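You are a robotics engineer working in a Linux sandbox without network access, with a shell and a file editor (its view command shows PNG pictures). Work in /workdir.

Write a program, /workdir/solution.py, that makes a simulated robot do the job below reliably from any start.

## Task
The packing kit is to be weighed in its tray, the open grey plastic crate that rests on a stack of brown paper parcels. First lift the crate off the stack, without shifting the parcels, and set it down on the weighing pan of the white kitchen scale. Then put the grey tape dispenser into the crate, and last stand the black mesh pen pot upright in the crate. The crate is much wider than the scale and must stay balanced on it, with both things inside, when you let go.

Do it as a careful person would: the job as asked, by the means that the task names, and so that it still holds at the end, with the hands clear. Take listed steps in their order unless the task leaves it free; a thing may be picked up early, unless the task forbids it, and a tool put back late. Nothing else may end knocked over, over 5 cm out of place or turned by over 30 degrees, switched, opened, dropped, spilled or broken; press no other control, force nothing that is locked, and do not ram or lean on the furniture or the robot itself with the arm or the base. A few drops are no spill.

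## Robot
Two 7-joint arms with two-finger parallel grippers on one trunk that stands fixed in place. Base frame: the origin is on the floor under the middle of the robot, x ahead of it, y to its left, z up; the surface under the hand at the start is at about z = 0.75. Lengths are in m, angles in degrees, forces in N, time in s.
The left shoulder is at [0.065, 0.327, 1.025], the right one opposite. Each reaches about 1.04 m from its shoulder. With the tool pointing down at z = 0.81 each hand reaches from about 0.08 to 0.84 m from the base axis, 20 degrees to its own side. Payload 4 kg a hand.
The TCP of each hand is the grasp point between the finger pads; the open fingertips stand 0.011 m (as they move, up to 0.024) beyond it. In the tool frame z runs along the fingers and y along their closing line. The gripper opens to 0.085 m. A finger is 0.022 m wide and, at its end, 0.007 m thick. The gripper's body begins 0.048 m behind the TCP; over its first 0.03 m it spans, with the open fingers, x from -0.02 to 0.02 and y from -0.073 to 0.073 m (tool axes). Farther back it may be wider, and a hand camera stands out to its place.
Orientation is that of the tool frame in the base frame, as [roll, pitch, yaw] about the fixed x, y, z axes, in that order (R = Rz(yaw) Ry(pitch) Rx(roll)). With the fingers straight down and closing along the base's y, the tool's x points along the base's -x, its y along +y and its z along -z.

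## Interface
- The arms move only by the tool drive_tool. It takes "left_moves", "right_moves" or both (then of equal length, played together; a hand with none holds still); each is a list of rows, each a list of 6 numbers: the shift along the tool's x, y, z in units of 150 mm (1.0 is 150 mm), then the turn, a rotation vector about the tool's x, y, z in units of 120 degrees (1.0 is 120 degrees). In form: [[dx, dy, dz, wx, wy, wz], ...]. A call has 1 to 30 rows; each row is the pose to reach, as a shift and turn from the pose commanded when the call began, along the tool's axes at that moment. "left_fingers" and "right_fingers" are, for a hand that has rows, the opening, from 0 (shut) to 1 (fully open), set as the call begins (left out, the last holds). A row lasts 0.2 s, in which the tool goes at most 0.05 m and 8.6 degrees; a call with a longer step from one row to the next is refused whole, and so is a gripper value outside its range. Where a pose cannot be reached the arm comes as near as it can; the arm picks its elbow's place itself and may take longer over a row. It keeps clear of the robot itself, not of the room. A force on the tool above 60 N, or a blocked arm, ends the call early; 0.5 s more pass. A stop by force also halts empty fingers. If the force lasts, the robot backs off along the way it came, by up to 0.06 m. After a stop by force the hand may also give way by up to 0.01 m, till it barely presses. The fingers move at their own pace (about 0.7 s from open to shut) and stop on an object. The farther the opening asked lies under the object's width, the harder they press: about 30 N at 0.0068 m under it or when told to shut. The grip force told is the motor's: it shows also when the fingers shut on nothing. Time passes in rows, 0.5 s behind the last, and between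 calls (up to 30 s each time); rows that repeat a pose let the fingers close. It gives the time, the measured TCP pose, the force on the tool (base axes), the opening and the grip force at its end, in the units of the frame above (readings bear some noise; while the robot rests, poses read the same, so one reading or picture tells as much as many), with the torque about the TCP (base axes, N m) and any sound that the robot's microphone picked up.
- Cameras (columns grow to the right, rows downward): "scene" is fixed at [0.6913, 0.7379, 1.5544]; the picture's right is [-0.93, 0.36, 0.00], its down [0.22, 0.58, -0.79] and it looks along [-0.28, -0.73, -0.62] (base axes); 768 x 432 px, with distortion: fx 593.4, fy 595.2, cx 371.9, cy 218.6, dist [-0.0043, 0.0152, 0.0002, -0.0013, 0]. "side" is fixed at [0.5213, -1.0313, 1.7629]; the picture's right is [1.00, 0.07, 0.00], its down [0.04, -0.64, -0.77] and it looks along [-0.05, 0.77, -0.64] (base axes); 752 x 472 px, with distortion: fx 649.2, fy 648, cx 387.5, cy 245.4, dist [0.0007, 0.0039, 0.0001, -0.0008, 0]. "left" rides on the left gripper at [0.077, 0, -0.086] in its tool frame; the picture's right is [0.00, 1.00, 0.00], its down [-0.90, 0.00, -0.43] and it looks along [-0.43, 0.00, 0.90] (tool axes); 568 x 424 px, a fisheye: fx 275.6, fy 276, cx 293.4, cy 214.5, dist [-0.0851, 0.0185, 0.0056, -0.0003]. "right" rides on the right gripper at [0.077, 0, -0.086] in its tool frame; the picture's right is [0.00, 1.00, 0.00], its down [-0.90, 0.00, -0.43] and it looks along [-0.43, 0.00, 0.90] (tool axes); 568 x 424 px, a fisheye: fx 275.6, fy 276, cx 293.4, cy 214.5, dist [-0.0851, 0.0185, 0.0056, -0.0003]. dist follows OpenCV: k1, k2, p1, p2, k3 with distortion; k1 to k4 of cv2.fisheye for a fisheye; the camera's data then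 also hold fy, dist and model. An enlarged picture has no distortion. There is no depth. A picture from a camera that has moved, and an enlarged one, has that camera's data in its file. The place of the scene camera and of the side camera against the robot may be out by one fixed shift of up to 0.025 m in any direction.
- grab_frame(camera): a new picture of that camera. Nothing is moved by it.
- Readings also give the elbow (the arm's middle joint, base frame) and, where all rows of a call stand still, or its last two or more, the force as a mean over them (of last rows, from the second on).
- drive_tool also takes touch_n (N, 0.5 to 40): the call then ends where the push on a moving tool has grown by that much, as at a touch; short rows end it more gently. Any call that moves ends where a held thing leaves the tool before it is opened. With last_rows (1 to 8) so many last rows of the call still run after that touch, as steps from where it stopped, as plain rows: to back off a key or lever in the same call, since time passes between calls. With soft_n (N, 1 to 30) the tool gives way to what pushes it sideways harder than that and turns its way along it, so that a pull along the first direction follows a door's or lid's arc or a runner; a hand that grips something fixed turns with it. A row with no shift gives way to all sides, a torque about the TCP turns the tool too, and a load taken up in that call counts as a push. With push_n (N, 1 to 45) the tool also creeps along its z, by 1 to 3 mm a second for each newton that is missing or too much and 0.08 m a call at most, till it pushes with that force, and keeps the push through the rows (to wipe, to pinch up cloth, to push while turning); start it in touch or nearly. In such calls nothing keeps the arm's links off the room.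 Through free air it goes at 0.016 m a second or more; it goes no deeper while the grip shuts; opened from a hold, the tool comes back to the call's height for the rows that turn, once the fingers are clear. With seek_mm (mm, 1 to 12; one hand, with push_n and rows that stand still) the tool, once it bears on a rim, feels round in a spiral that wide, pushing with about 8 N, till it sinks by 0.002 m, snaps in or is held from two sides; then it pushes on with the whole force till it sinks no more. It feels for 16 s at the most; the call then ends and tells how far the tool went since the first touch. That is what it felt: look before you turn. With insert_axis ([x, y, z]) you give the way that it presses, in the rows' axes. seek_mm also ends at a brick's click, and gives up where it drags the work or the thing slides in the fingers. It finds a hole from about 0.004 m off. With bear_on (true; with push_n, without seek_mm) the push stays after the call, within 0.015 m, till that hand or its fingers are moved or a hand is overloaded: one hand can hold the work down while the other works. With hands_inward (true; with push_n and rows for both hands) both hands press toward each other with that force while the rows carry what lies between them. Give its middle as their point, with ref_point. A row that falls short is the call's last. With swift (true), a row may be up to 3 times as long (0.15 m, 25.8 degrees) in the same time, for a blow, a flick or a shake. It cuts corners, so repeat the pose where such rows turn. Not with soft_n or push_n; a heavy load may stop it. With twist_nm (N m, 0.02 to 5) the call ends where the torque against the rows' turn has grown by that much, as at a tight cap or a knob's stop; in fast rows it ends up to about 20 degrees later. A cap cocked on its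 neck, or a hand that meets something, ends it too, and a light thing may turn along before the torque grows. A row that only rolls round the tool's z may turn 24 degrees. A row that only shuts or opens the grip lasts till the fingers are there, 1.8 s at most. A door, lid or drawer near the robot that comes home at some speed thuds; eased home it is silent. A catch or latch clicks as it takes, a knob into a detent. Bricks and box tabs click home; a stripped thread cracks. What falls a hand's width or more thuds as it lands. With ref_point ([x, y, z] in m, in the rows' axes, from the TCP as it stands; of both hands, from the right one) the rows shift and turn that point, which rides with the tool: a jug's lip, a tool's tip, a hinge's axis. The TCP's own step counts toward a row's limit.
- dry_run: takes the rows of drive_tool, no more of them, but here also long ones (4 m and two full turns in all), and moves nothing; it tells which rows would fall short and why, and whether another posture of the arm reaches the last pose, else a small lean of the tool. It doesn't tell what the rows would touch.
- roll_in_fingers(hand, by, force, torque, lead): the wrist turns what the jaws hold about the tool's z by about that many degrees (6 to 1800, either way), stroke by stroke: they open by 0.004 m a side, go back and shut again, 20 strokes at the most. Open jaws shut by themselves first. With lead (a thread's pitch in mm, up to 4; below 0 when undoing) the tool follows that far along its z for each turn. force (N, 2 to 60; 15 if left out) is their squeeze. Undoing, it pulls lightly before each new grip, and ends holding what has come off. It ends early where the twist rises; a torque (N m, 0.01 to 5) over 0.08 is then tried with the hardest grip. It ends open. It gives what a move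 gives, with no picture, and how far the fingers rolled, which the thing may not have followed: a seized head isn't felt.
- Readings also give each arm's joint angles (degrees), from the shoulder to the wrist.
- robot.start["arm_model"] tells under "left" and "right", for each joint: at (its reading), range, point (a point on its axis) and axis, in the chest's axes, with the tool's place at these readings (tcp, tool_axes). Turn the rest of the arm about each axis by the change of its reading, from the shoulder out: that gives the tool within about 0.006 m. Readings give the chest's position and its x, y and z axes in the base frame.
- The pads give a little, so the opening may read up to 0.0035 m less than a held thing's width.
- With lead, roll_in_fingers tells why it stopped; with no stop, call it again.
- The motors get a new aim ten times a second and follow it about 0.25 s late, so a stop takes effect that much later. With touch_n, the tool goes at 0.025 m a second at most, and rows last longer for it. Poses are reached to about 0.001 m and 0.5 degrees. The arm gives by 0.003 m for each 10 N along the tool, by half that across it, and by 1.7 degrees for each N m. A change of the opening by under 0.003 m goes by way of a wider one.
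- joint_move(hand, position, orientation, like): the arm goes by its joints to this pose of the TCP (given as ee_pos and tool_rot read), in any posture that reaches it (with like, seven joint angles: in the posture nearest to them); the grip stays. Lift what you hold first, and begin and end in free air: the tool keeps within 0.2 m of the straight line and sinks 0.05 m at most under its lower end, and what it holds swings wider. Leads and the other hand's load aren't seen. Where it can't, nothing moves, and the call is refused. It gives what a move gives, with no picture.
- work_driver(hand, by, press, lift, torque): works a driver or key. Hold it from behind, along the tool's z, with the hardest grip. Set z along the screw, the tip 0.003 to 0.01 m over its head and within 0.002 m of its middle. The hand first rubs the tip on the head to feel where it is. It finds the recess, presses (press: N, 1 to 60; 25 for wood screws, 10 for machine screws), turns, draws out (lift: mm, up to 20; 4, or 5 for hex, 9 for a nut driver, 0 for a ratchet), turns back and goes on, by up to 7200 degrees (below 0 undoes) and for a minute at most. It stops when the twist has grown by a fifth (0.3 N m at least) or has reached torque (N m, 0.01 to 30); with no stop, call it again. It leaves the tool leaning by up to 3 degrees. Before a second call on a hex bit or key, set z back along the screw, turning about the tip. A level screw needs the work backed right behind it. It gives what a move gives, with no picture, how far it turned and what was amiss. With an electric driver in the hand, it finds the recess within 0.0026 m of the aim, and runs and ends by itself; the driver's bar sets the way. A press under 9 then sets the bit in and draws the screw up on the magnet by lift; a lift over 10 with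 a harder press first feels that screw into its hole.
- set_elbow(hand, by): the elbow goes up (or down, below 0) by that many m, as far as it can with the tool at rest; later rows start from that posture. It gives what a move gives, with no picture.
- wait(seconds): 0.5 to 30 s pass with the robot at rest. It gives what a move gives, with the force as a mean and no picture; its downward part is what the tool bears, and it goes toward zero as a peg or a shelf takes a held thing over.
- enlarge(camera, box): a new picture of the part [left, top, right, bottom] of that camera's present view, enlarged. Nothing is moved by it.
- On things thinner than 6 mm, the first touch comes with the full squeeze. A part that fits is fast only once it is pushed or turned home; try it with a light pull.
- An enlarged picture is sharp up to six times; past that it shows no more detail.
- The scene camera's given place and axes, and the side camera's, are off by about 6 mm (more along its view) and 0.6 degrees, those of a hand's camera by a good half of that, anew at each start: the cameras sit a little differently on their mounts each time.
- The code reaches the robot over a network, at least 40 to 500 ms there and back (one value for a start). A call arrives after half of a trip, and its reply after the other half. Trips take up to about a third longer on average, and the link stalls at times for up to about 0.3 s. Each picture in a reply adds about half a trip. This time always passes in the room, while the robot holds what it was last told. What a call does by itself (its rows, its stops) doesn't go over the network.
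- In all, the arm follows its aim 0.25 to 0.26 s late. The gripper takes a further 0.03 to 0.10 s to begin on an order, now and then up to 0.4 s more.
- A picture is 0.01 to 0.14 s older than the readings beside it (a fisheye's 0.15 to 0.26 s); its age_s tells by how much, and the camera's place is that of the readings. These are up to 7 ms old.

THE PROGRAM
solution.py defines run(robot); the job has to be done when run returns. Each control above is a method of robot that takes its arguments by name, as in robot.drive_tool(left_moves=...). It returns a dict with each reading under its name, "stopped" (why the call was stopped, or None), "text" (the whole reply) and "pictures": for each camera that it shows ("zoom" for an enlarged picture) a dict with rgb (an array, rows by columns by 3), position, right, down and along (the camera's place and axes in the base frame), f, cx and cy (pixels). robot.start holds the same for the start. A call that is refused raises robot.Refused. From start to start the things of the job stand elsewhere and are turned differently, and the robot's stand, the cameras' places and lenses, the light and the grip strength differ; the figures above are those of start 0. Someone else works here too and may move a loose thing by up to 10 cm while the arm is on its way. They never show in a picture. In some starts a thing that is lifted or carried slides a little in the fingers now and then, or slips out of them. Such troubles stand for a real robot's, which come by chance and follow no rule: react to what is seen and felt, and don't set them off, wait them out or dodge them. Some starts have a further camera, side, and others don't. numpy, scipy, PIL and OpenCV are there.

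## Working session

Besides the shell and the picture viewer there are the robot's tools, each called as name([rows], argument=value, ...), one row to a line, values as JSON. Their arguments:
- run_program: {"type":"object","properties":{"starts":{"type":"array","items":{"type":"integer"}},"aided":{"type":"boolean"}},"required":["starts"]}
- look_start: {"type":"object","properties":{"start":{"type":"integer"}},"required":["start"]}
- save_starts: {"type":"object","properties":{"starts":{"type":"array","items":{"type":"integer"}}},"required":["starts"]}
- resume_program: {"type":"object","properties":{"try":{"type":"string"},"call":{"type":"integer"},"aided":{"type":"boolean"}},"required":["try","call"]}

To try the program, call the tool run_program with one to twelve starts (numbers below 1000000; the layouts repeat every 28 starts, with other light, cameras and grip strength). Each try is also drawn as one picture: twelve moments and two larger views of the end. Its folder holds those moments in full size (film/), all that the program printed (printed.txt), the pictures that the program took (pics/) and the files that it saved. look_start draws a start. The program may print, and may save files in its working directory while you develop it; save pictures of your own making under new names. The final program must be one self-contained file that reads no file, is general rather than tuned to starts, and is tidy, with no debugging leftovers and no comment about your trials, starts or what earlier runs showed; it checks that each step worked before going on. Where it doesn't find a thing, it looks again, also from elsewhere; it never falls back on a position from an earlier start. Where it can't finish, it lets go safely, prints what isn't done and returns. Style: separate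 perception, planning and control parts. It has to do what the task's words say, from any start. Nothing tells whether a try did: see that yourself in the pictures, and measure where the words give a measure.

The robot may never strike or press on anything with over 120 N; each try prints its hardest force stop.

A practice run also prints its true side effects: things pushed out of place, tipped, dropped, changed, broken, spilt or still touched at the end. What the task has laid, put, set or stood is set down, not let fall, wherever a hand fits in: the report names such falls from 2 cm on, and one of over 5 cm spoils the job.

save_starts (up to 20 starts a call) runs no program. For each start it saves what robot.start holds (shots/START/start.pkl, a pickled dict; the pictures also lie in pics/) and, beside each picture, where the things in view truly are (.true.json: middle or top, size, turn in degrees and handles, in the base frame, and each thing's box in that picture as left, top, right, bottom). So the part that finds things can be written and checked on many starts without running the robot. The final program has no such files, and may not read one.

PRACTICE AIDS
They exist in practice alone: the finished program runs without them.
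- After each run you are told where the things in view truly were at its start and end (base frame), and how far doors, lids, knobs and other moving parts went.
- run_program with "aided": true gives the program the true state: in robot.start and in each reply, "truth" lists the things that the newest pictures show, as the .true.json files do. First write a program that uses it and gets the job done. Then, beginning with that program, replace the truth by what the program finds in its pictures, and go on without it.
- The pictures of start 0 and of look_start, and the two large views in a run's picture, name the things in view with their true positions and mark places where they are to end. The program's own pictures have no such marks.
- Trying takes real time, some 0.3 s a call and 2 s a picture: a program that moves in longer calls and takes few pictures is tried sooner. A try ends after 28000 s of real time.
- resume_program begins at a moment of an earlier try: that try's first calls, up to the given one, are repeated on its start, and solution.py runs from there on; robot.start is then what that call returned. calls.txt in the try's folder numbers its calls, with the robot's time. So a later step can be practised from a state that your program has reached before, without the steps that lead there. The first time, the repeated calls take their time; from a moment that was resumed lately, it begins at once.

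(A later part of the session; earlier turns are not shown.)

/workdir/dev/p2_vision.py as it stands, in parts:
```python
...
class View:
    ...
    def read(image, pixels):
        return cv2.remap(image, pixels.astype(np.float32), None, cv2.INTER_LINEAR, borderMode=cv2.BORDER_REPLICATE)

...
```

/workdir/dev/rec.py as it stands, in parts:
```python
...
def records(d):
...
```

```bash
cd /workdir; cut -c1-200 runs/008_start12/log.txt
```

```text
[  0    0.0]    TRUE delivery crate [0.46, 0.3, 0.92] -90.0 0
[  0    0.0]    TRUE kitchen scale pan [0.508, -0.1, 0.768] -90.0 None
[  0    0.0]    TRUE tape dispenser [0.406, -0.569, 0.786] -40.0 0
[  0    0.0]    TRUE pen pot [0.825, 0.159, 0.799] 75.0 0
[  0    0.0] survey 
[  0    0.0]  find crate
[  0    0.0]    recognise <view left > crate 0.5000 -> <crate (0.4560,0.2924,0.8591 y-0.2 t0.0) 0.93/0.87> 1.4s
[  0    0.0]    recognise <view right > crate 0.5000 -> <crate (0.4559,0.2999,0.8665 y-0.2 t0.0) 0.93/0.46> 1.2s
[  0    0.0]   spot_in crate -> True 2.7s
[  0    0.0]  find scale
[  0    0.0]    recognise <view left > scale 0.5000 -> <scale (0.4843,-0.1098,0.7500 y-0.3 t0.0) 0.97/0.97> 
[  0    0.0]    recognise <view right > scale 0.5000 -> <scale (0.4863,-0.0963,0.7500 y-0.2 t0.0) 0.98/0.98> 
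[  0    0.0]   spot_in scale -> True 
[  0    0.0]  find stack
[  0    0.0]    recognise <view left > stack 0.0500 -> <stack (0.4213,0.3316,0.7500 y-89.8 t0.0) 0.62/0.08> 
[  0    0.0]    recognise <view right > stack 0.0500 -> <stack (0.4533,0.3047,0.7500 y0.5 t0.0) 0.88/0.17> 
[  0    0.0]   spot_in stack -> True 
[  0    0.0]   recognise <view left > fan 0.5000 -> None 
[  0    0.0]   recognise <view right > fan 0.5000 -> None 
[  0    0.0]  spot_in fan -> False 
[  0    0.0]  look_at right
[  2    9.4]   look right
[  3    9.4]  look_at left
[  5   14.5]   look left
[  6   14.5]  calibrate 
[  6   14.5]   track <view left > scale -> <scale (0.4843,-0.1098,0.7500 y-0.3 t0.0) 0.97/0.97> 
[  6   14.5]   track <view left > stack -> None 
[  6   14.5]   track <view left > crate -> <crate (0.4559,0.2923,0.8594 y-0.2 t0.3) 0.93/0.88> 
[  6   14.5]   track <view right > scale -> <scale (0.4863,-0.0963,0.7500 y-0.2 t0.0) 0.98/0.98> 
[  6   14.5]   track <view right > stack -> <stack (0.4533,0.3047,0.7500 y0.5 t0.0) 0.88/0.17> 
[  6   14.5]   track <view right > crate -> <crate (0.4567,0.3022,0.8647 y-0.2 t0.7) 0.92/0.48> 
[  6   14.5]   track <view right 3> scale -> <scale (0.4907,-0.0972,0.7500 y-0.2 t0.0) 0.98/0.98> 
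[  6   14.5]   track <view right 3> stack -> <stack (0.4586,0.3033,0.7500 y0.4 t0.0) 0.93/0.14> 
[  6   14.5]   track <view right 3> crate -> None 
[  6   14.5]   track <view left 6> scale -> None 
[  6   14.5]   track <view left 6> stack -> None 
[  6   14.5]   track <view left 6> crate -> <crate (0.4681,0.2959,0.8600 y-0.2 t0.3) 0.92/0.82> 
[  6   14.5]   track <view left > scale -> <scale (0.4882,-0.1004,0.7500 y-0.3 t0.0) 0.98/0.98> 
[  6   14.5]   track <view left > stack -> None 
[  6   14.5]   track <view left > crate -> <crate (0.4600,0.3002,0.8601 y-0.2 t0.2) 0.93/0.88> 
[  6   14.5]   track <view right > scale -> <scale (0.4884,-0.0997,0.7500 y-0.2 t0.0) 0.99/0.99> 
[  6   14.5]   track <view right > stack -> <stack (0.4556,0.3001,0.7500 y0.5 t0.0) 0.83/0.17> 
[  6   14.5]   track <view right > crate -> <crate (0.4599,0.2998,0.8605 y-0.2 t0.4) 0.92/0.48> 
[  6   14.5]   track <view right 3> scale -> <scale (0.4879,-0.0998,0.7500 y-0.1 t0.0) 0.99/0.99> 
[  6   14.5]   track <view right 3> stack -> <stack (0.4563,0.3005,0.7500 y0.4 t0.0) 0.93/0.14> 
[  6   14.5]   track <view right 3> crate -> None 
[  6   14.5]   track <view left 6> scale -> None 
[  6   14.5]   track <view left 6> stack -> None 
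[  6   14.5]   track <view left 6> crate -> <crate (0.4601,0.3000,0.8601 y-0.2 t0.0) 0.92/0.82> 
[  6   14.5]  MOUNTS {'left': ([5.7, 3.4, 1.8], [-0.06, 0.32, 0.13]), 'right': ([0.8, 5.3, 1.9], [0.38, -0.43, -0.17])}
[  6   14.5]   recognise <view left > fan 0.5000 -> None 
[  6   14.5]   recognise <view right > fan 0.5000 -> None 
[  6   14.5]   recognise <view right 3> fan 0.5000 -> <fan (0.8793,-0.0908,0.7500 y-0.6 t0.0) 0.66/0.66> 
[  6   14.5]   recognise <view left 6> fan 0.5000 -> None 
[  6   14.5]  spot_in fan -> True 1.1s
[  6   14.5]  find dispenser
[  6   14.5]    recognise <view left > dispenser 0.5000 -> None 4.2s
[  6   14.5]    recognise <view right > dispenser 0.5000 -> <dispenser (0.4042,-0.5703,0.7500 y-40.8 t0.0) 0.76/0.45> 2.3s
[  6   14.5]    recognise <view right 3> dispenser 0.5000 -> None 4.9s
[  6   14.5]    recognise <view left 6> dispenser 0.5000 -> <dispenser (0.7279,0.3432,0.7500 y-96.2 t0.0) 0.77/0.26> 1.6s
[  6   14.5]   spot_in dispenser -> True 12.9s
[  6   14.5]  find pot
[  6   14.5]    recognise <view left > pot 0.5000 -> <pot (0.8249,0.1573,0.7500 y-0.0 t0.0) 0.91/0.34> 
[  6   14.5]    recognise <view right > pot 0.5000 -> None 15.8s
[  6   14.5]    recognise <view right 3> pot 0.5000 -> <pot (0.8254,0.1600,0.7500 y-0.2 t0.0) 0.72/0.36> 
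[  6   14.5]    recognise <view left 6> pot 0.5000 -> <pot (0.8236,0.1580,0.7500 y-0.1 t0.0) 0.90/0.45> 
[  6   14.5]   spot_in pot -> True 18.3s
[  6   14.5] THINGS {'crate': '(0.4601,0.3001,0.8600 y-0.2 t0.0)', 'scale': '(0.4881,-0.0999,0.7500 y-0.2 t0.0)', 'stack': '(0.4558,0.3003,0.7500 y0.5 t0.0)', 'fan': '(0.8793,-0.0908,0.7500 y-0.6 t0.0
[  6   14.5] move_crate 
[  6   14.5]  plan_berth  -> (0.5581,-0.1001,0.7680 y12.0 t0.0) 
[  6   14.5]  is_in_the_way dispenser (0.5581,-0.1001,0.7680 y12.0 t0.0) -> False 
[  6   14.5]  is_in_the_way pot (0.5581,-0.1001,0.7680 y12.0 t0.0) -> False 
[  8   14.5]  take crate
[ 10   52.0]   look left
[ 11   52.0]    track <view left 11> crate -> <crate (0.4596,0.3003,0.8599 y-0.2 t0.3) 0.87/0.52> 
[ 11   52.0]    recognise <view left 11> crate 0.1300 -> <crate (0.4536,0.3002,0.8595 y179.7 t0.0) 0.88/0.51> 
[ 11   52.0]   confirm <view left 11> crate -> 0.0009 
[ 13   57.6]   check_still_there crate left
[ 13   57.6]    look left
[ 15   60.0]  bring_crate (0.5581,-0.1001,0.7680 y12.0 t0.0)
[ 16   62.3]   look right
[ 17   62.3]       TRUE delivery crate [0.46, 0.3, 0.949] -90.0 0
[ 17   62.3]    track <view right 17> crate -> <crate (0.4611,0.3018,0.8913 y-0.0 t0.5) 0.91/0.57> 
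[ 17   62.3]   confirm <view right 17> crate -> 0.0040 
[ 17   62.3]    track <view right 17> scale -> <scale (0.4891,-0.1000,0.7500 y-0.2 t0.0) 0.96/0.96> 
[ 17   62.3]    recognise <view right 17> scale 0.1300 -> <scale (0.4891,-0.1000,0.7500 y-0.2 t0.0) 0.96/0.96> 
[ 17   62.3]   confirm <view right 17> scale -> 0.0010 
[ 17   62.3]   plan_berth  -> (0.5581,-0.1001,0.7680 y12.0 t0.0) 
[ 18   66.2]   look right
[ 19   66.2]       TRUE delivery crate [0.51, 0.088, 0.949] -84.0 0
[ 19   66.2]    track <view right 19> crate -> <crate (0.5106,0.0901,0.8907 y6.3 t0.1) 0.90/0.57> 
[ 19   66.2]   confirm <view right 19> crate -> 0.0011 
[ 19   66.2]   plan_berth  -> (0.5581,-0.1001,0.7680 y12.0 t0.0) 
[ 20   69.7]   look right
[ 21   69.7]       TRUE delivery crate [0.558, -0.102, 0.948] -78.0 1
[ 21   69.7]    track <view right 21> crate -> <crate (0.5589,-0.0995,0.8903 y12.3 t0.0) 0.86/0.54> 
[ 21   69.7]   confirm <view right 21> crate -> 0.0008 
[ 22   71.4]  set_down (0.5581,-0.1001,0.7680 y12.0 t0.0)
[ 24   79.6]   ! stopped in row 6 (left hand): the force on the tool changed by as much as was asked; the c []
[ 24   79.6]   let_go 
[ 29   87.8]  rest left
[ 31   93.1]  inspect 
[ 31   93.1]   look_at right
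[ 34   99.1]    look right
[ 35   99.1]        TRUE delivery crate [0.556, -0.102, 0.828] -78.0 0
[ 35   99.1]    track <view right 35> crate -> <crate (0.5562,-0.1013,0.7683 y12.0 t0.5) 0.85/0.37> 
[ 35   99.1]    recognise <view right 35> crate 0.1300 -> None 
[ 35   99.1]   confirm <view right 35> crate -> 0.0023 
[ 35   99.1]    track <view right 35> scale -> <scale (0.4898,-0.0991,0.7500 y-0.0 t0.0) 0.98/0.39> 
[ 35   99.1]    recognise <view right 35> scale 0.1300 -> None 
[ 35   99.1]   confirm <view right 35> scale -> 0.0020 
[ 35   99.1]  THINGS {'crate': '(0.5562,-0.1013,0.7683 y12.0 t0.5)', 'scale': '(0.4881,-0.0999,0.7500 y-0.2 t0.0)', 'stack': '(0.4558,0.3003,0.7500 y0.5 t0.0)', 'fan': '(0.8793,-0.0908,0.7500 y-0.6 t0
[ 35   99.1] pack dispenser
[ 35   99.1]  transfer dispenser
[ 35   99.1]   rest left
[ 36   99.1]   take dispenser
[ 37  106.6]    look right
[ 38  106.6]     track <view right 38> dispenser -> <dispenser (0.4057,-0.5696,0.7500 y-40.3 t0.0) 0.62/0.45> 
[ 38  106.6]     recognise <view right 38> dispenser 0.1300 -> None 
[ 38  106.6]    confirm <view right 38> dispenser -> 0.0022 
[ 40  113.3]    check_still_there dispenser right
[ 40  113.3]     look right
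[ 42  115.7]   bring_thing (0.5185,-0.1400,0.7806 y-45.0 t0.0)
[ 44  124.1]   set_down (0.5185,-0.1400,0.7806 y-45.0 t0.0)
[ 46  132.8]    ! stopped in row 9 (right hand): the force on the tool changed by as much as was asked; the  []
[ 46  132.8]    let_go 
[ 53  143.7]   look right
[ 54  143.7]       TRUE tape dispenser [0.518, -0.14, 0.816] -44.0 0
[ 54  143.7]    track <view right 54> dispenser -> <dispenser (0.5180,-0.1403,0.7806 y-45.0 t0.0) 0.55/0.39> 
[ 54  143.7]    recognise <view right 54> dispenser 0.1300 -> None 1.1s
[ 54  143.7]   confirm <view right 54> dispenser -> 0.0006 1.1s
[ 54  143.7] pack pot
[ 54  143.7]  transfer pot
[ 54  143.7]   rest right
[ 57  150.9]   take pot
[ 59  158.6]    look left
[ 60  158.6]     track <view left 60> pot -> <pot (0.8265,0.1587,0.7500 y-0.4 t0.0) 0.65/0.28> 
[ 60  158.6]     recognise <view left 60> pot 0.1300 -> <pot (0.8264,0.1587,0.7500 y-0.3 t0.0) 0.65/0.28> 
[ 60  158.6]    confirm <view left 60> pot -> 0.0030 
[ 62  164.7]    check_still_there pot left
[ 62  164.7]     look left
[ 64  167.1]   bring_thing (0.5375,-0.0133,0.7806 y30.0 t0.0)
[ 65  173.9]   set_down (0.5375,-0.0133,0.7806 y30.0 t0.0)
[ 67  182.5]    ! stopped in row 9 (left hand): the force on the tool changed by as much as was asked; the c []
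[ 67  182.5]    let_go 
[ 70  188.1]   look left
[ 71  188.1]       TRUE pen pot [0.538, -0.017, 0.829] 101.0 0
[ 71  188.1]    track <view left 71> pot -> <pot (0.5398,-0.0169,0.7806 y29.9 t0.0) 0.66/0.27> 
[ 71  188.1]    recognise <view left 71> pot 0.1300 -> <pot (0.5399,-0.0169,0.7803 y-0.1 t0.0) 0.65/0.27> 
[ 71  188.1]   confirm <view left 71> pot -> 0.0043 
[ 71  188.1] rest left
[ 73  195.2] inspect 
[ 73  195.2]  look_at right
[ 76  201.0]   look right
[ 77  201.0]   track <view right 77> crate -> <crate (0.5546,-0.1021,0.7647 y11.9 t1.2) 0.85/0.34> 
[ 77  201.0]   recognise <view right 77> crate 0.1300 -> None 
[ 77  201.0]  confirm <view right 77> crate -> 0.0045 
[ 77  201.0]   track <view right 77> scale -> <scale (0.4883,-0.0996,0.7500 y0.0 t0.0) 0.99/0.39> 
[ 77  201.0]   recognise <view right 77> scale 0.1300 -> None 
[ 77  201.0]  confirm <view right 77> scale -> 0.0005 
[ 77  201.0]   track <view right 77> dispenser -> <dispenser (0.5174,-0.1399,0.7806 y-43.2 t0.0) 0.57/0.31> 
[ 77  201.0]   recognise <view right 77> dispenser 0.1300 -> <dispenser (0.5197,-0.1396,0.7767 y-43.2 t0.0) 0.55/0.30> 
[ 77  201.0]  confirm <view right 77> dispenser -> 0.0025 
[ 77  201.0]   track <view right 77> pot -> <pot (0.5361,-0.0175,0.7806 y25.7 t0.0) 0.72/0.36> 
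[ 77  201.0]   recognise <view right 77> pot 0.1300 -> <pot (0.5397,-0.0166,0.7767 y-0.5 t0.0) 0.69/0.35> 
[ 77  201.0]  confirm <view right 77> pot -> 0.0037 
[ 77  201.0] THINGS {'crate': '(0.5546,-0.1021,0.7647 y11.9 t1.2)', 'scale': '(0.4881,-0.0999,0.7500 y-0.2 t0.0)', 'stack': '(0.4558,0.3003,0.7500 y0.5 t0.0)', 'fan': '(0.8793,-0.0908,0.7500 y-0.6 t0.
[ 77  201.0] rest left
[ 77  201.0] rest right
```

View /workdir/runs/008_start12/film.png

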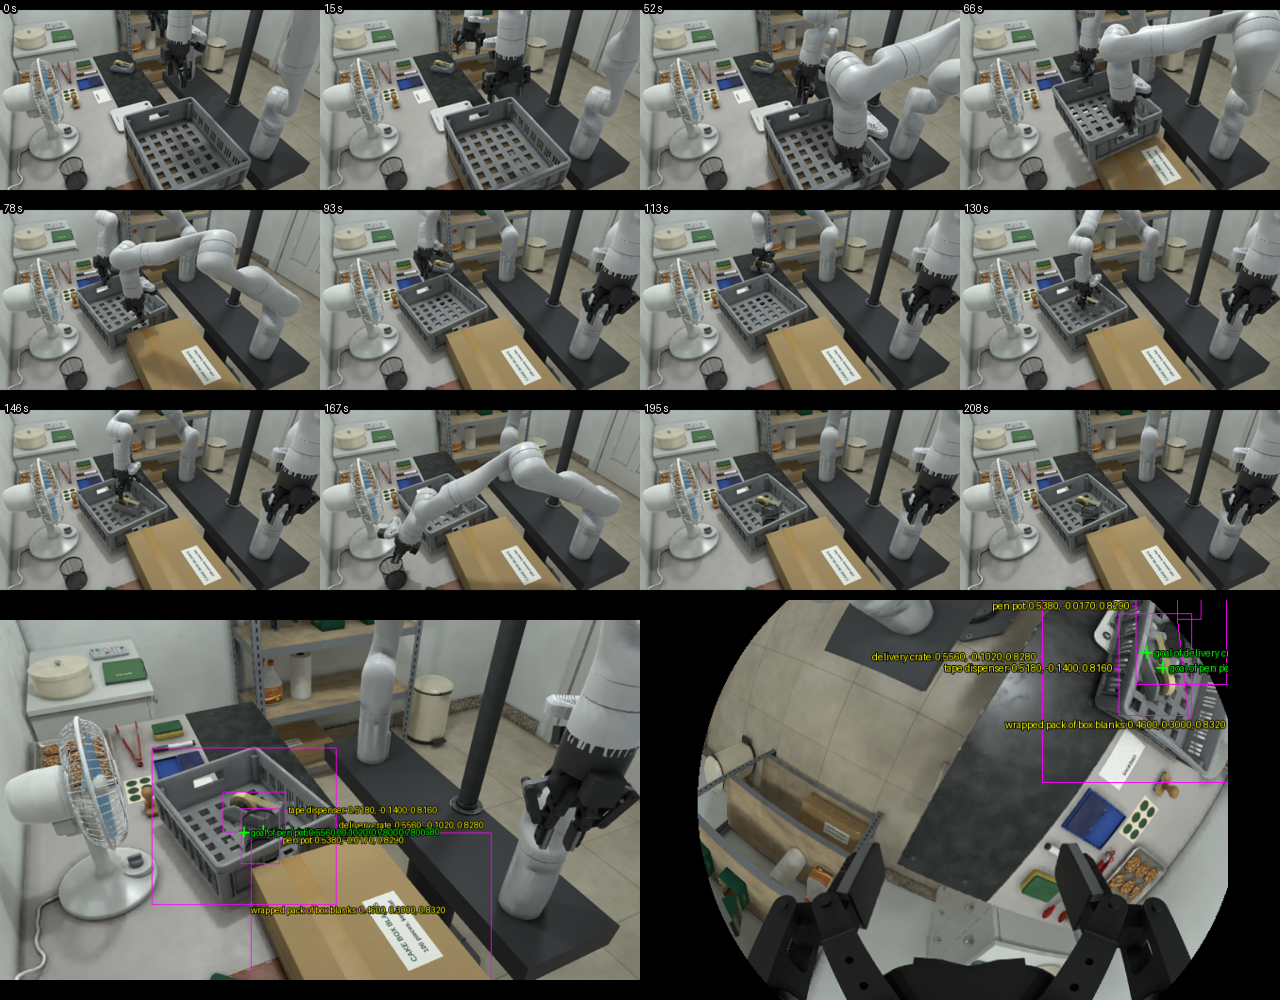

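run_program(starts=[0,1,4,13,14,21,22,23], aided=true)

```text
start 0: the program ran to its end; ended at 173 s after 257 calls; force stops 0; side effects: none; picture: runs/009_start0/film.png
truly, at the start (base frame, m): delivery crate middle [0.41, 0.25, 0.92], turned -90.0 degrees; kitchen scale pan top [0.458, -0.15, 0.768], turned -90.0 degrees; tape dispenser middle [0.324, -0.349, 0.786], turned 23.0 degrees; crate top [0.41, 0.25, 0.872], turned -90.0 degrees; pen pot middle [0.771, 0.115, 0.799], turned -28.0 degrees; wrapped pack of box blanks middle [0.41, 0.25, 0.832], turned -90.0 degrees; wrapped pack of box blanks middle [0.41, 0.25, 0.777], turned -90.0 degrees; kitchen scale tare button middle [0.354, -0.205, 0.769], slid to -0.0 (shut 0.0, open 0.002); kitchen scale middle [0.44, -0.15, 0.759], turned -90.0 degrees; top green box blank tuck flap middle [0.598, 0.313, 0.758], turned to -0.1 degrees (shut 90.0, open 0.0); green box blank tuck flap middle [0.595, 0.319, 0.754], turned to 0.0 degrees (shut 90.0, open 0.0)
truly, at the end (base frame, m): delivery crate middle [0.409, 0.249, 0.92], turned -90.0 degrees; kitchen scale pan top [0.458, -0.15, 0.768], turned -90.0 degrees; tape dispenser middle [0.376, -0.509, 0.786], turned 15.0 degrees; crate top [0.409, 0.249, 0.872], turned -90.0 degrees; pen pot middle [0.771, 0.115, 0.799], turned -28.0 degrees; wrapped pack of box blanks middle [0.41, 0.25, 0.832], turned -90.0 degrees
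truly, parts that move: kitchen scale tare button slides from 0 (shut) to 2 (open) mm: -0 at the start, -0 to -0 on the way, -0 at the end; top green box blank tuck flap turns from 90 (shut) to 0 (open) degrees: -0.1 at the start, -0.1 to -0.1 on the way, -0.1 at the end; green box blank tuck flap turns from 90 (shut) to 0 (open) degrees: 0 at the start, 0 to 0 on the way, 0 at the end; desk fan vanes turns from 0 (shut) to 180 (open) degrees: -0 at the start, -0 to -0 on the way, -0 at the end; green box blank tuck flap turns from 90 (shut) to 0 (open) degrees: 0 at the start, 0 to 0 on the way, 0 at the end; green box blank tuck flap turns from 90 (shut) to 0 (open) degrees: 0 at the start, 0 to 0 on the way, 0 at the end; ink pad lid turns from 0 (shut) to 180 (open) degrees: 180 at the start, 180 to 180 on the way, 180 at the end; top green box blank right dust flap turns from 90 (shut) to 0 (open) degrees: -0 at the start, -0 to -0 on the way, -0 at the end
The dispenser is in the crate's way and is set aside first.
Setback: the left hand fell short of its path.
Setback: the left hand can't reach the crate.
Setback: the left hand can't reach the crate.
Setback: the left hand can't reach the crate.
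Setback: the left hand can't reach the crate.
Setback: the left hand can't reach the crate.
Setback: the left hand can't reach the crate.
Setback: the left hand can't reach the crate.
Setback: the left hand can't reach the crate.
Setback: the left hand can't reach the crate.
Setback: the left hand can't reach the crate.
Setback: the left hand can't reach the crate.
Setback: the left hand can't reach the crate.
Setback: the left hand can't reach the crate.
Setback: the left hand can't reach the crate.
Not done: the crate isn't seen to stand on the scale's pan; the tape dispenser isn't seen to be set down in the crate; the pen pot isn't seen to stand upright in the crate.

start 1: the program ran to its end; ended at 442 s after 208 calls; force stops 0; side effects: none; picture: runs/009_start1/film.png
truly, at the start (base frame, m): delivery crate middle [0.46, 0.3, 0.92], turned -90.0 degrees; kitchen scale pan top [0.508, -0.1, 0.768], turned -90.0 degrees; tape dispenser middle [0.379, -0.492, 0.786], turned -178.0 degrees; crate top [0.46, 0.3, 0.872], turned -90.0 degrees; pen pot middle [0.69, 0.042, 0.799], turned 35.0 degrees; wrapped pack of box blanks middle [0.46, 0.3, 0.832], turned -90.0 degrees; kitchen scale tare button middle [0.404, -0.155, 0.769], slid to -0.0 (shut 0.0, open 0.002); wrapped pack of box blanks middle [0.46, 0.3, 0.777], turned -90.0 degrees; kitchen scale middle [0.49, -0.1, 0.759], turned -90.0 degrees; desk fan vanes middle [0.843, -0.09, 1.015], turned to -0.0 degrees (shut 0.0, open 180.0)
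truly, at the end (base frame, m): delivery crate middle [0.559, -0.098, 0.828], turned -83.0 degrees; kitchen scale pan top [0.508, -0.1, 0.768], turned -90.0 degrees; tape dispenser middle [0.535, -0.132, 0.816], turned -180.0 degrees; crate top [0.559, -0.098, 0.78], turned -83.0 degrees; pen pot middle [0.508, -0.031, 0.829], turned -83.0 degrees; wrapped pack of box blanks middle [0.46, 0.3, 0.832], turned -90.0 degrees
truly, parts that move: kitchen scale tare button slides from 0 (shut) to 2 (open) mm: -0 at the start, -0 to -0 on the way, -0 at the end; desk fan vanes turns from 0 (shut) to 180 (open) degrees: -0 at the start, -0 to -0 on the way, -0 at the end; top green box blank tuck flap turns from 90 (shut) to 0 (open) degrees: -0.1 at the start, -0.1 to -0.1 on the way, -0.1 at the end; green box blank tuck flap turns from 90 (shut) to 0 (open) degrees: 0 at the start, 0 to 0 on the way, 0 at the end; desk fan speed dial turns from 0 (shut) to 120 (open) degrees: 0 at the start, 0 to 0 on the way, 0 at the end; top green box blank left dust flap turns from 90 (shut) to 0 (open) degrees: 0 at the start, 0 to 0 on the way, 0 at the end; top green box blank left back hook flap turns from 90 (shut) to 0 (open) degrees: -0 at the start, -0 to -0 on the way, -0 at the end; green box blank left back hook flap turns from 90 (shut) to 0 (open) degrees: -0 at the start, -0 to -0 on the way, -0 at the end
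The pot is in the crate's way and is set aside first.
Setback: the dispenser isn't where it was.
Setback: the pot isn't where it was.
Setback: a finger met something on its way to the crate.
Setback: the crate isn't where it was.
Setback: the crate isn't where it was.
Setback: a finger met something on its way to the crate.
Setback: a finger met something on its way to the crate.
Setback: a finger met something on its way to the crate.
Setback: a finger met something on its way to the crate.
Setback: a finger met something on its way to the crate.
Setback: a finger met something on its way to the crate.
Setback: a finger met something on its way to the crate.
Setback: a finger met something on its way to the crate.
Setback: a finger met something on its way to the crate.
Setback: a finger met something on its way to the crate.
Not done: the crate isn't seen to stand on the scale's pan.

start 4: the program ran to its end; ended at 950 s after 315 calls; force stops 0; side effects: none; picture: runs/009_start4/film.png
truly, at the start (base frame, m): delivery crate middle [0.46, 0.3, 0.92], turned -90.0 degrees; kitchen scale pan top [0.508, -0.1, 0.768], turned -90.0 degrees; tape dispenser middle [0.389, -0.372, 0.786], turned 14.0 degrees; crate top [0.46, 0.3, 0.872], turned -90.0 degrees; pen pot middle [0.673, 0.058, 0.799], turned -135.0 degrees; wrapped pack of box blanks middle [0.46, 0.3, 0.832], turned -90.0 degrees; kitchen scale tare button middle [0.404, -0.155, 0.769], slid to -0.0 (shut 0.0, open 0.002); kitchen scale middle [0.49, -0.1, 0.759], turned -90.0 degrees; wrapped pack of box blanks middle [0.46, 0.3, 0.777], turned -90.0 degrees; desk fan vanes middle [0.843, -0.09, 1.015], turned to -0.0 degrees (shut 0.0, open 180.0); order card middle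 [0.6, -0.35, 0.75], turned -88.0 degrees
truly, at the end (base frame, m): delivery crate middle [0.563, -0.1, 0.828], turned -82.0 degrees; kitchen scale pan top [0.508, -0.1, 0.768], turned -90.0 degrees; tape dispenser middle [0.539, -0.133, 0.816], turned 15.0 degrees; crate top [0.563, -0.1, 0.78], turned -82.0 degrees; pen pot middle [0.417, -0.554, 0.799], turned -130.0 degrees; wrapped pack of box blanks middle [0.46, 0.3, 0.832], turned -90.0 degrees
truly, parts that move: kitchen scale tare button slides from 0 (shut) to 2 (open) mm: -0 at the start, -0 to -0 on the way, -0 at the end; desk fan vanes turns from 0 (shut) to 180 (open) degrees: -0 at the start, -0 to -0 on the way, -0 at the end; desk fan speed dial turns from 0 (shut) to 120 (open) degrees: 0 at the start, 0 to 0 on the way, 0 at the end; top green box blank tuck flap turns from 90 (shut) to 0 (open) degrees: -0.1 at the start, -0.1 to -0.1 on the way, -0.1 at the end; green box blank tuck flap turns from 90 (shut) to 0 (open) degrees: 0 at the start, 0 to 0 on the way, 0 at the end; green box blank tuck flap turns from 90 (shut) to 0 (open) degrees: 0 at the start, 0 to 0 on the way, 0 at the end; top green box blank left dust flap turns from 90 (shut) to 0 (open) degrees: 0 at the start, 0 to 0 on the way, 0 at the end; top green box blank left back hook flap turns from 90 (shut) to 0 (open) degrees: -0 at the start, -0 to -0 on the way, -0 at the end
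The pot is in the crate's way and is set aside first.
Setback: the pot isn't where it was.
Setback: the pot isn't where it was.
Setback: the pot isn't where it was.
Setback: the pot has been moved.
Setback: the pot isn't where it was.
Setback: the pot isn't where it was.
Setback: the pot has been moved.
Setback: the pot isn't where it was.
Setback: the pot isn't where it was.
Setback: the pot isn't where it was.
Setback: the pot isn't where it was.
Setback: the pot has been moved.
Setback: the pot isn't where it was.
Setback: the pot isn't where it was.
Setback: the right hand finds no free way.
Not done: the pen pot isn't seen to stand upright in the crate.

start 13: the program ran to its end; ended at 289 s after 130 calls; force stops 0; side effects: none; picture: runs/009_start13/film.png
truly, at the start (base frame, m): delivery crate middle [0.51, 0.25, 0.92], turned -90.0 degrees; kitchen scale pan top [0.558, -0.15, 0.768], turned -90.0 degrees; tape dispenser middle [0.477, -0.59, 0.786], turned -94.0 degrees; crate top [0.51, 0.25, 0.872], turned -90.0 degrees; pen pot middle [0.794, 0.124, 0.799], turned 162.0 degrees; wrapped pack of box blanks middle [0.51, 0.25, 0.832], turned -90.0 degrees; kitchen scale tare button middle [0.454, -0.205, 0.769], slid to -0.0 (shut 0.0, open 0.002); wrapped pack of box blanks middle [0.51, 0.25, 0.777], turned -90.0 degrees; kitchen scale middle [0.54, -0.15, 0.759], turned -90.0 degrees
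truly, at the end (base frame, m): delivery crate middle [0.609, -0.152, 0.828], turned -83.0 degrees; kitchen scale pan top [0.558, -0.15, 0.768], turned -90.0 degrees; tape dispenser middle [0.567, -0.186, 0.816], turned -91.0 degrees; crate top [0.609, -0.152, 0.78], turned -83.0 degrees; pen pot middle [0.583, -0.05, 0.829], turned 104.0 degrees
truly, parts that move: kitchen scale tare button slides from 0 (shut) to 2 (open) mm: -0 at the start, -0 to -0 on the way, -0 at the end; desk fan vanes turns from 0 (shut) to 180 (open) degrees: -0 at the start, -0 to -0 on the way, -0 at the end; top green box blank tuck flap turns from 90 (shut) to 0 (open) degrees: -0.1 at the start, -0.1 to -0.1 on the way, -0.1 at the end; green box blank tuck flap turns from 90 (shut) to 0 (open) degrees: 0 at the start, 0 to 0 on the way, 0 at the end; top green box blank right dust flap turns from 90 (shut) to 0 (open) degrees: -0 at the start, -0 to -0 on the way, -0 at the end; green box blank right dust flap turns from 90 (shut) to 0 (open) degrees: -0 at the start, -0 to -0 on the way, -0 at the end; green box blank right dust flap turns from 90 (shut) to 0 (open) degrees: -0 at the start, -0 to -0 on the way, -0 at the end; top green box blank lid turns from 90 (shut) to 0 (open) degrees: 0 at the start, 0 to 0 on the way, 0 at the end
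Setback: the crate didn't come to rest where it should.
Setback: the dispenser isn't where it was.
Setback: the dispenser isn't where it was.
Setback: the dispenser has been moved.
Setback: the dispenser isn't where it was.
Done: the kit stands in its crate on the scale.

start 14: the program ran to its end; ended at 275 s after 114 calls; force stops 0; side effects: none; picture: runs/009_start14/film.png
truly, at the start (base frame, m): delivery crate middle [0.46, 0.3, 0.92], turned -90.0 degrees; kitchen scale pan top [0.508, -0.1, 0.768], turned -90.0 degrees; tape dispenser middle [0.43, -0.588, 0.786], turned 107.0 degrees; crate top [0.46, 0.3, 0.872], turned -90.0 degrees; pen pot middle [0.746, 0.126, 0.799], turned -13.0 degrees; kitchen scale tare button middle [0.404, -0.155, 0.769], slid to -0.0 (shut 0.0, open 0.002); wrapped pack of box blanks middle [0.46, 0.3, 0.832], turned -90.0 degrees; kitchen scale middle [0.49, -0.1, 0.759], turned -90.0 degrees; wrapped pack of box blanks middle [0.46, 0.3, 0.777], turned -90.0 degrees; order card middle [0.6, -0.35, 0.75], turned -88.0 degrees; desk fan vanes middle [0.843, -0.09, 1.015], turned to -0.0 degrees (shut 0.0, open 180.0)
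truly, at the end (base frame, m): delivery crate middle [0.559, -0.098, 0.828], turned -83.0 degrees; kitchen scale pan top [0.508, -0.1, 0.768], turned -90.0 degrees; tape dispenser middle [0.519, -0.127, 0.816], turned 105.0 degrees; crate top [0.559, -0.098, 0.78], turned -83.0 degrees; pen pot middle [0.609, -0.042, 0.829], turned 0.0 degrees; wrapped pack of box blanks middle [0.46, 0.3, 0.832], turned -90.0 degrees
truly, parts that move: kitchen scale tare button slides from 0 (shut) to 2 (open) mm: -0 at the start, -0 to -0 on the way, -0 at the end; desk fan vanes turns from 0 (shut) to 180 (open) degrees: -0 at the start, -0 to -0 on the way, -0 at the end; top green box blank tuck flap turns from 90 (shut) to 0 (open) degrees: -0.1 at the start, -0.1 to -0.1 on the way, -0.1 at the end; top green box blank right dust flap turns from 90 (shut) to 0 (open) degrees: -0 at the start, -0 to -0 on the way, -0 at the end; green box blank right dust flap turns from 90 (shut) to 0 (open) degrees: -0 at the start, -0 to -0 on the way, -0 at the end; green box blank right dust flap turns from 90 (shut) to 0 (open) degrees: -0 at the start, -0 to -0 on the way, -0 at the end; top green box blank lid turns from 90 (shut) to 0 (open) degrees: 0 at the start, 0 to 0 on the way, 0 at the end; beige box blank tuck flap turns from 90 (shut) to 0 (open) degrees: 26 at the start, 26 to 26 on the way, 26 at the end
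Setback: the held thing slipped out of the fingers.
Setback: the held thing slipped out of the fingers.
Setback: the dispenser isn't where it was.
Setback: the dispenser isn't where it was.
Done: the kit stands in its crate on the scale.

start 21: the program ran to its end; ended at 298 s after 121 calls; force stops 0; side effects: none; picture: runs/009_start21/film.png
truly, at the start (base frame, m): delivery crate middle [0.51, 0.3, 0.92], turned -90.0 degrees; kitchen scale pan top [0.558, -0.1, 0.768], turned -90.0 degrees; tape dispenser middle [0.516, -0.539, 0.786], turned -101.0 degrees; crate top [0.51, 0.3, 0.872], turned -90.0 degrees; pen pot middle [0.776, 0.194, 0.799], turned 127.0 degrees; wrapped pack of box blanks middle [0.51, 0.3, 0.832], turned -90.0 degrees; kitchen scale tare button middle [0.454, -0.155, 0.769], slid to -0.0 (shut 0.0, open 0.002)
truly, at the end (base frame, m): delivery crate middle [0.61, -0.104, 0.828], turned -76.0 degrees; kitchen scale pan top [0.558, -0.1, 0.768], turned -90.0 degrees; tape dispenser middle [0.574, -0.142, 0.816], turned -106.0 degrees; crate top [0.61, -0.104, 0.78], turned -76.0 degrees; pen pot middle [0.583, -0.007, 0.829], turned 128.0 degrees; wrapped pack of box blanks middle [0.51, 0.3, 0.832], turned -90.0 degrees
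truly, parts that move: kitchen scale tare button slides from 0 (shut) to 2 (open) mm: -0 at the start, -0 to -0 on the way, -0 at the end; desk fan vanes turns from 0 (shut) to 180 (open) degrees: -0 at the start, -0 to -0 on the way, -0 at the end; desk fan speed dial turns from 0 (shut) to 120 (open) degrees: 0 at the start, 0 to 0 on the way, 0 at the end; ink pad lid turns from 0 (shut) to 180 (open) degrees: 180 at the start, 180 to 180 on the way, 180 at the end; top green box blank tuck flap turns from 90 (shut) to 0 (open) degrees: -0.1 at the start, -0.1 to -0.1 on the way, -0.1 at the end; green box blank tuck flap turns from 90 (shut) to 0 (open) degrees: 0 at the start, 0 to 0 on the way, 0 at the end; green box blank tuck flap turns from 90 (shut) to 0 (open) degrees: -0 at the start, -0 to -0 on the way, -0 at the end; top green box blank left dust flap turns from 90 (shut) to 0 (open) degrees: 0 at the start, 0 to 0 on the way, 0 at the end
Setback: the held thing slipped out of the fingers.
Setback: the dispenser has been moved.
Setback: the dispenser isn't where it was.
Done: the kit stands in its crate on the scale.

start 22: the program ran to its end; ended at 535 s after 254 calls; force stops 0; side effects: none; picture: runs/009_start22/film.png
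truly, at the start (base frame, m): delivery crate middle [0.46, 0.25, 0.92], turned -90.0 degrees; kitchen scale pan top [0.508, -0.15, 0.768], turned -90.0 degrees; tape dispenser middle [0.519, -0.41, 0.786], turned 91.0 degrees; crate top [0.46, 0.25, 0.872], turned -90.0 degrees; pen pot middle [0.835, 0.079, 0.799], turned 104.0 degrees; wrapped pack of box blanks middle [0.46, 0.25, 0.832], turned -90.0 degrees; wrapped pack of box blanks middle [0.46, 0.25, 0.777], turned -90.0 degrees; kitchen scale tare button middle [0.404, -0.205, 0.769], slid to -0.0 (shut 0.0, open 0.002); kitchen scale middle [0.49, -0.15, 0.759], turned -90.0 degrees; top green box blank tuck flap middle [0.648, 0.313, 0.758], turned to -0.1 degrees (shut 90.0, open 0.0); green box blank tuck flap middle [0.645, 0.319, 0.754], turned to 0.0 degrees (shut 90.0, open 0.0); desk fan vanes middle [0.843, -0.14, 1.015], turned to -0.0 degrees (shut 0.0, open 180.0); order card middle [0.6, -0.4, 0.75], turned -88.0 degrees
truly, at the end (base frame, m): delivery crate middle [0.558, -0.148, 0.828], turned -83.0 degrees; kitchen scale pan top [0.508, -0.15, 0.768], turned -90.0 degrees; tape dispenser middle [0.519, -0.178, 0.816], turned 105.0 degrees; crate top [0.558, -0.148, 0.78], turned -83.0 degrees; pen pot middle [0.526, -0.047, 0.829], turned 136.0 degrees; wrapped pack of box blanks middle [0.46, 0.25, 0.832], turned -90.0 degrees
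truly, parts that move: kitchen scale tare button slides from 0 (shut) to 2 (open) mm: -0 at the start, -0 to -0 on the way, -0 at the end; top green box blank tuck flap turns from 90 (shut) to 0 (open) degrees: -0.1 at the start, -0.1 to -0.1 on the way, -0.1 at the end; green box blank tuck flap turns from 90 (shut) to 0 (open) degrees: 0 at the start, 0 to 0 on the way, 0 at the end; desk fan vanes turns from 0 (shut) to 180 (open) degrees: -0 at the start, -0 to -0 on the way, -0 at the end; desk fan speed dial turns from 0 (shut) to 120 (open) degrees: 0 at the start, 0 to 0 on the way, 0 at the end; top green box blank left dust flap turns from 90 (shut) to 0 (open) degrees: 0 at the start, 0 to 0 on the way, 0 at the end; top green box blank lid turns from 90 (shut) to 0 (open) degrees: 0 at the start, 0 to 0 on the way, 0 at the end; top green box blank right dust flap turns from 90 (shut) to 0 (open) degrees: -0 at the start, -0 to -0 on the way, -0 at the end
The dispenser is in the crate's way and is set aside first.
Setback: the dispenser isn't where it was.
Setback: the dispenser isn't where it was.
Setback: a finger met something on its way to the crate.
Setback: a finger met something on its way to the crate.
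Setback: a finger met something on its way to the crate.
Setback: a finger met something on its way to the crate.
Setback: a finger met something on its way to the crate.
Setback: a finger met something on its way to the crate.
Setback: a finger met something on its way to the crate.
Setback: a finger met something on its way to the crate.
Setback: the crate isn't where it was.
Setback: the crate isn't where it was.
Setback: the crate isn't where it was.
Setback: the crate isn't where it was.
Setback: the dispenser isn't where it was.
Not done: the tape dispenser isn't seen to be set down in the crate.

start 23: the program ran to its end; ended at 577 s after 248 calls; force stops 0; side effects: none; picture: runs/009_start23/film.png
truly, at the start (base frame, m): delivery crate middle [0.46, 0.3, 0.92], turned -90.0 degrees; kitchen scale pan top [0.508, -0.1, 0.768], turned -90.0 degrees; tape dispenser middle [0.343, -0.526, 0.786], turned 79.0 degrees; crate top [0.46, 0.3, 0.872], turned -90.0 degrees; pen pot middle [0.823, 0.188, 0.799], turned 53.0 degrees; wrapped pack of box blanks middle [0.46, 0.3, 0.832], turned -90.0 degrees; wrapped pack of box blanks middle [0.46, 0.3, 0.777], turned -90.0 degrees; kitchen scale tare button middle [0.404, -0.155, 0.769], slid to -0.0 (shut 0.0, open 0.002); kitchen scale middle [0.49, -0.1, 0.759], turned -90.0 degrees
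truly, at the end (base frame, m): delivery crate middle [0.559, -0.101, 0.828], turned -82.0 degrees; kitchen scale pan top [0.508, -0.1, 0.768], turned -90.0 degrees; tape dispenser middle [0.523, -0.132, 0.816], turned 75.0 degrees; crate top [0.559, -0.101, 0.78], turned -82.0 degrees; pen pot middle [0.563, -0.007, 0.829], turned -22.0 degrees; wrapped pack of box blanks middle [0.46, 0.3, 0.832], turned -90.0 degrees; wrapped pack of box blanks middle [0.46, 0.3, 0.777], turned -90.0 degrees
truly, parts that move: kitchen scale tare button slides from 0 (shut) to 2 (open) mm: -0 at the start, -0 to -0 on the way, -0 at the end; top green box blank tuck flap turns from 90 (shut) to 0 (open) degrees: -0.1 at the start, -0.1 to -0.1 on the way, -0.1 at the end; green box blank tuck flap turns from 90 (shut) to 0 (open) degrees: 0 at the start, 0 to 0 on the way, 0 at the end; top green box blank left dust flap turns from 90 (shut) to 0 (open) degrees: 0 at the start, 0 to 0 on the way, -0 at the end; top green box blank lid turns from 90 (shut) to 0 (open) degrees: 0 at the start, 0 to 0 on the way, 0 at the end; top green box blank right dust flap turns from 90 (shut) to 0 (open) degrees: -0 at the start, -0 to -0 on the way, -0 at the end; green box blank right dust flap turns from 90 (shut) to 0 (open) degrees: -0 at the start, -0 to -0 on the way, -0 at the end; top green box blank left back hook flap turns from 90 (shut) to 0 (open) degrees: -0 at the start, -0 to -0 on the way, -0 at the end
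Setback: the crate didn't come to rest where it should.
Setback: the crate didn't come to rest where it should.
Setback: the crate didn't come to rest where it should.
Setback: the dispenser isn't where it was.
Setback: the dispenser isn't where it was.
Setback: the dispenser isn't where it was.
Setback: the dispenser isn't where it was.
Setback: the pot isn't where it was.
Done: the kit stands in its crate on the scale.
```

```bash
cd /workdir; grep -v -E "recognise|track " runs/009_start0/log.txt | cut -c1-330 | sed -n '12,50p'; python3 - <<'EOF'
exec(open('/workdir/dev/lib.py').read())
R=records('runs/009_start0')
for n,(name,a,rep) in enumerate(R[:45]):
    if isinstance(rep,dict) and 'left_ee_pos' in rep and (name=='start' or 'left_moves' in a and name!='dry_run'): print(n,name,rep['left_ee_pos'],rep['left_tool_rot'],rep['left_joint angles'],rep['left_elbow'],[l for l in rep['text'].splitlines() if 'short' in l])
print(R[0][2]['arm_model']['left']['range'], R[0][2]['arm_model']['right']['range'])
EOF
```

```text
[  0    0.0]  spot_in fan -> True 
[  0    0.0]  look_at right
[  2    9.9]   look right
[  3    9.9]  look_at left
[  5   14.9]   look left
[  6   14.9]  calibrate 
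[  6   14.9]  MOUNTS {'left': ([4.1, 3.6, -5.2], [-0.02, -0.15, 0.15]), 'right': ([5.9, 7.3, -3.5], [0.18, -0.4, -0.01])}
[  6   14.9]  spot_in fan -> True 
[  6   14.9]  find dispenser
[  6   14.9]   spot_in dispenser -> True 12.5s
[  6   14.9]  find pot
[  6   14.9]   spot_in pot -> True 5.3s
[  6   14.9] THINGS {'crate': '(0.4109,0.2508,0.8600 y-0.2 t0.0)', 'scale': '(0.4387,-0.1500,0.7500 y-0.3 t0.0)', 'stack': '(0.4083,0.2510,0.7500 y0.1 t0.0)', 'fan': '(0.8297,-0.1414,0.7500 y0.6 t0.0)', 'dispenser': '(0.3227,-0.3510,0.7500 y21.6 t0.0)', 'pot': '(0.7713,0.1147,0.7500 y-0.1 t0.0)'}
[  6   14.9] move_crate 
[  6   14.9]  plan_berth  -> (0.5086,-0.1523,0.7680 y13.0 t0.0) 
[  6   14.9]  is_in_the_way dispenser (0.5086,-0.1523,0.7680 y13.0 t0.0) -> True 
[  6   14.9]  set_aside dispenser (0.5086,-0.1523,0.7680 y13.0 t0.0)
[  6   14.9]   transfer dispenser
[  6   14.9]    rest left
[  9   40.7]    take dispenser
[ 10   45.3]     look right
[ 11   45.3]     confirm <view right 11> dispenser -> 0.0048 
[ 13   51.6]     check_still_there dispenser right
[ 13   51.6]      look right
[ 15   53.9]    bring_thing (0.3700,-0.5100,0.7500 y15.0 t0.0)
[ 16   58.9]    set_down (0.3700,-0.5100,0.7500 y15.0 t0.0)
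[ 18   67.5]     ! stopped in row 8 (right hand): the force on the tool changed by as much as was asked; the  []
[ 18   67.5]     let_go 
[ 26   79.7]    look right
[ 27   79.7]        TRUE tape dispenser [0.376, -0.509, 0.786] 15.0 0
[ 27   79.7]    confirm <view right 27> dispenser -> 0.0016 
[ 27   79.7] move_crate 
[ 27   79.7]  plan_berth  -> (0.5086,-0.1523,0.7680 y13.0 t0.0) 
[ 27   79.7]  is_in_the_way dispenser (0.5086,-0.1523,0.7680 y13.0 t0.0) -> False 
[ 27   79.7]  is_in_the_way pot (0.5086,-0.1523,0.7680 y13.0 t0.0) -> False 
[ 28   79.7]   ! left hand would fall short: row 7, 8, 9, 10, 11, 12, 13, 14, 19, 20 (row 7: joint 3, 7 at its end (1 is at the shoulder); short by 0.021 m and 7.0 degrees; another posture of the arm reaches the last pose)
[ 28   79.7]  can_follow left -> False 
[ 29   79.7]   ! left hand would fall short: row 21, 22 (row 21: joint 1 at its end (1 is at the shoulder); short by 0.026 m and 1.0 degrees; another posture of the arm reaches the last pose)
[ 29   79.7]  can_follow left -> False 
0 start [0.3854, 0.2515, 1.143] [180.0, 0.1, -180.0] [119.3, -19.1, 82.4, 87.6, 19.0, 94.6, 144.3] [0.1324, 0.4413, 1.4242] []
5 drive_tool [0.4075, 0.2461, 1.1298] [179.9, 0.0, -89.9] [135.4, -9.9, 113.9, 86.3, 9.0, 89.7, 68.6] [0.117, 0.3636, 1.4405] []
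8 drive_tool [0.28, 0.4801, 1.1504] [-179.7, 0.1, -120.0] [104.5, 9.4, 151.3, 94.4, -4.8, 93.7, 166.7] [0.0583, 0.2562, 1.4401] []
37 drive_tool [0.28, 0.48, 1.1504] [-179.7, 0.1, -120.0] [107.7, 9.0, 153.7, 94.4, -4.2, 93.6, 165.9] [0.06, 0.259, 1.441] []
38 drive_tool [0.4123, 0.4246, 1.0259] [180.0, 0.1, -0.3] [123.6, -11.6, 134.3, 101.3, 8.8, 70.9, 8.6] [0.1174, 0.3868, 1.437] []
39 drive_tool [0.4112, 0.4266, 1.0255] [180.0, 0.1, -0.3] [123.3, -11.6, 134.3, 101.3, 8.8, 70.9, 9.0] [0.1148, 0.3868, 1.4351] []
41 drive_tool [0.4104, 0.4255, 1.0273] [-180.0, -0.2, 0.0] [122.8, -11.0, 134.1, 101.5, 8.3, 70.7, 9.2] [0.113, 0.3839, 1.4377] []
42 drive_tool [0.4091, 0.4253, 0.9754] [179.9, -0.2, 0.0] [123.5, -15.0, 133.4, 108.4, 12.3, 61.6, 5.0] [0.1332, 0.4089, 1.4315] []
44 drive_tool [0.4091, 0.4253, 0.9756] [179.9, -0.2, 0.0] [123.5, -15.0, 133.4, 108.4, 12.2, 61.6, 5.0] [0.1332, 0.4089, 1.4315] []
[[-175.0, 175.0], [-126.0, 126.0], [-175.0, 175.0], [2.0, 145.0], [-175.0, 175.0], [-117.0, 117.0], [-175.0, 175.0]] [[-175.0, 175.0], [-126.0, 126.0], [-175.0, 175.0], [2.0, 145.0], [-175.0, 175.0], [-117.0, 117.0], [-175.0, 175.0]]
```

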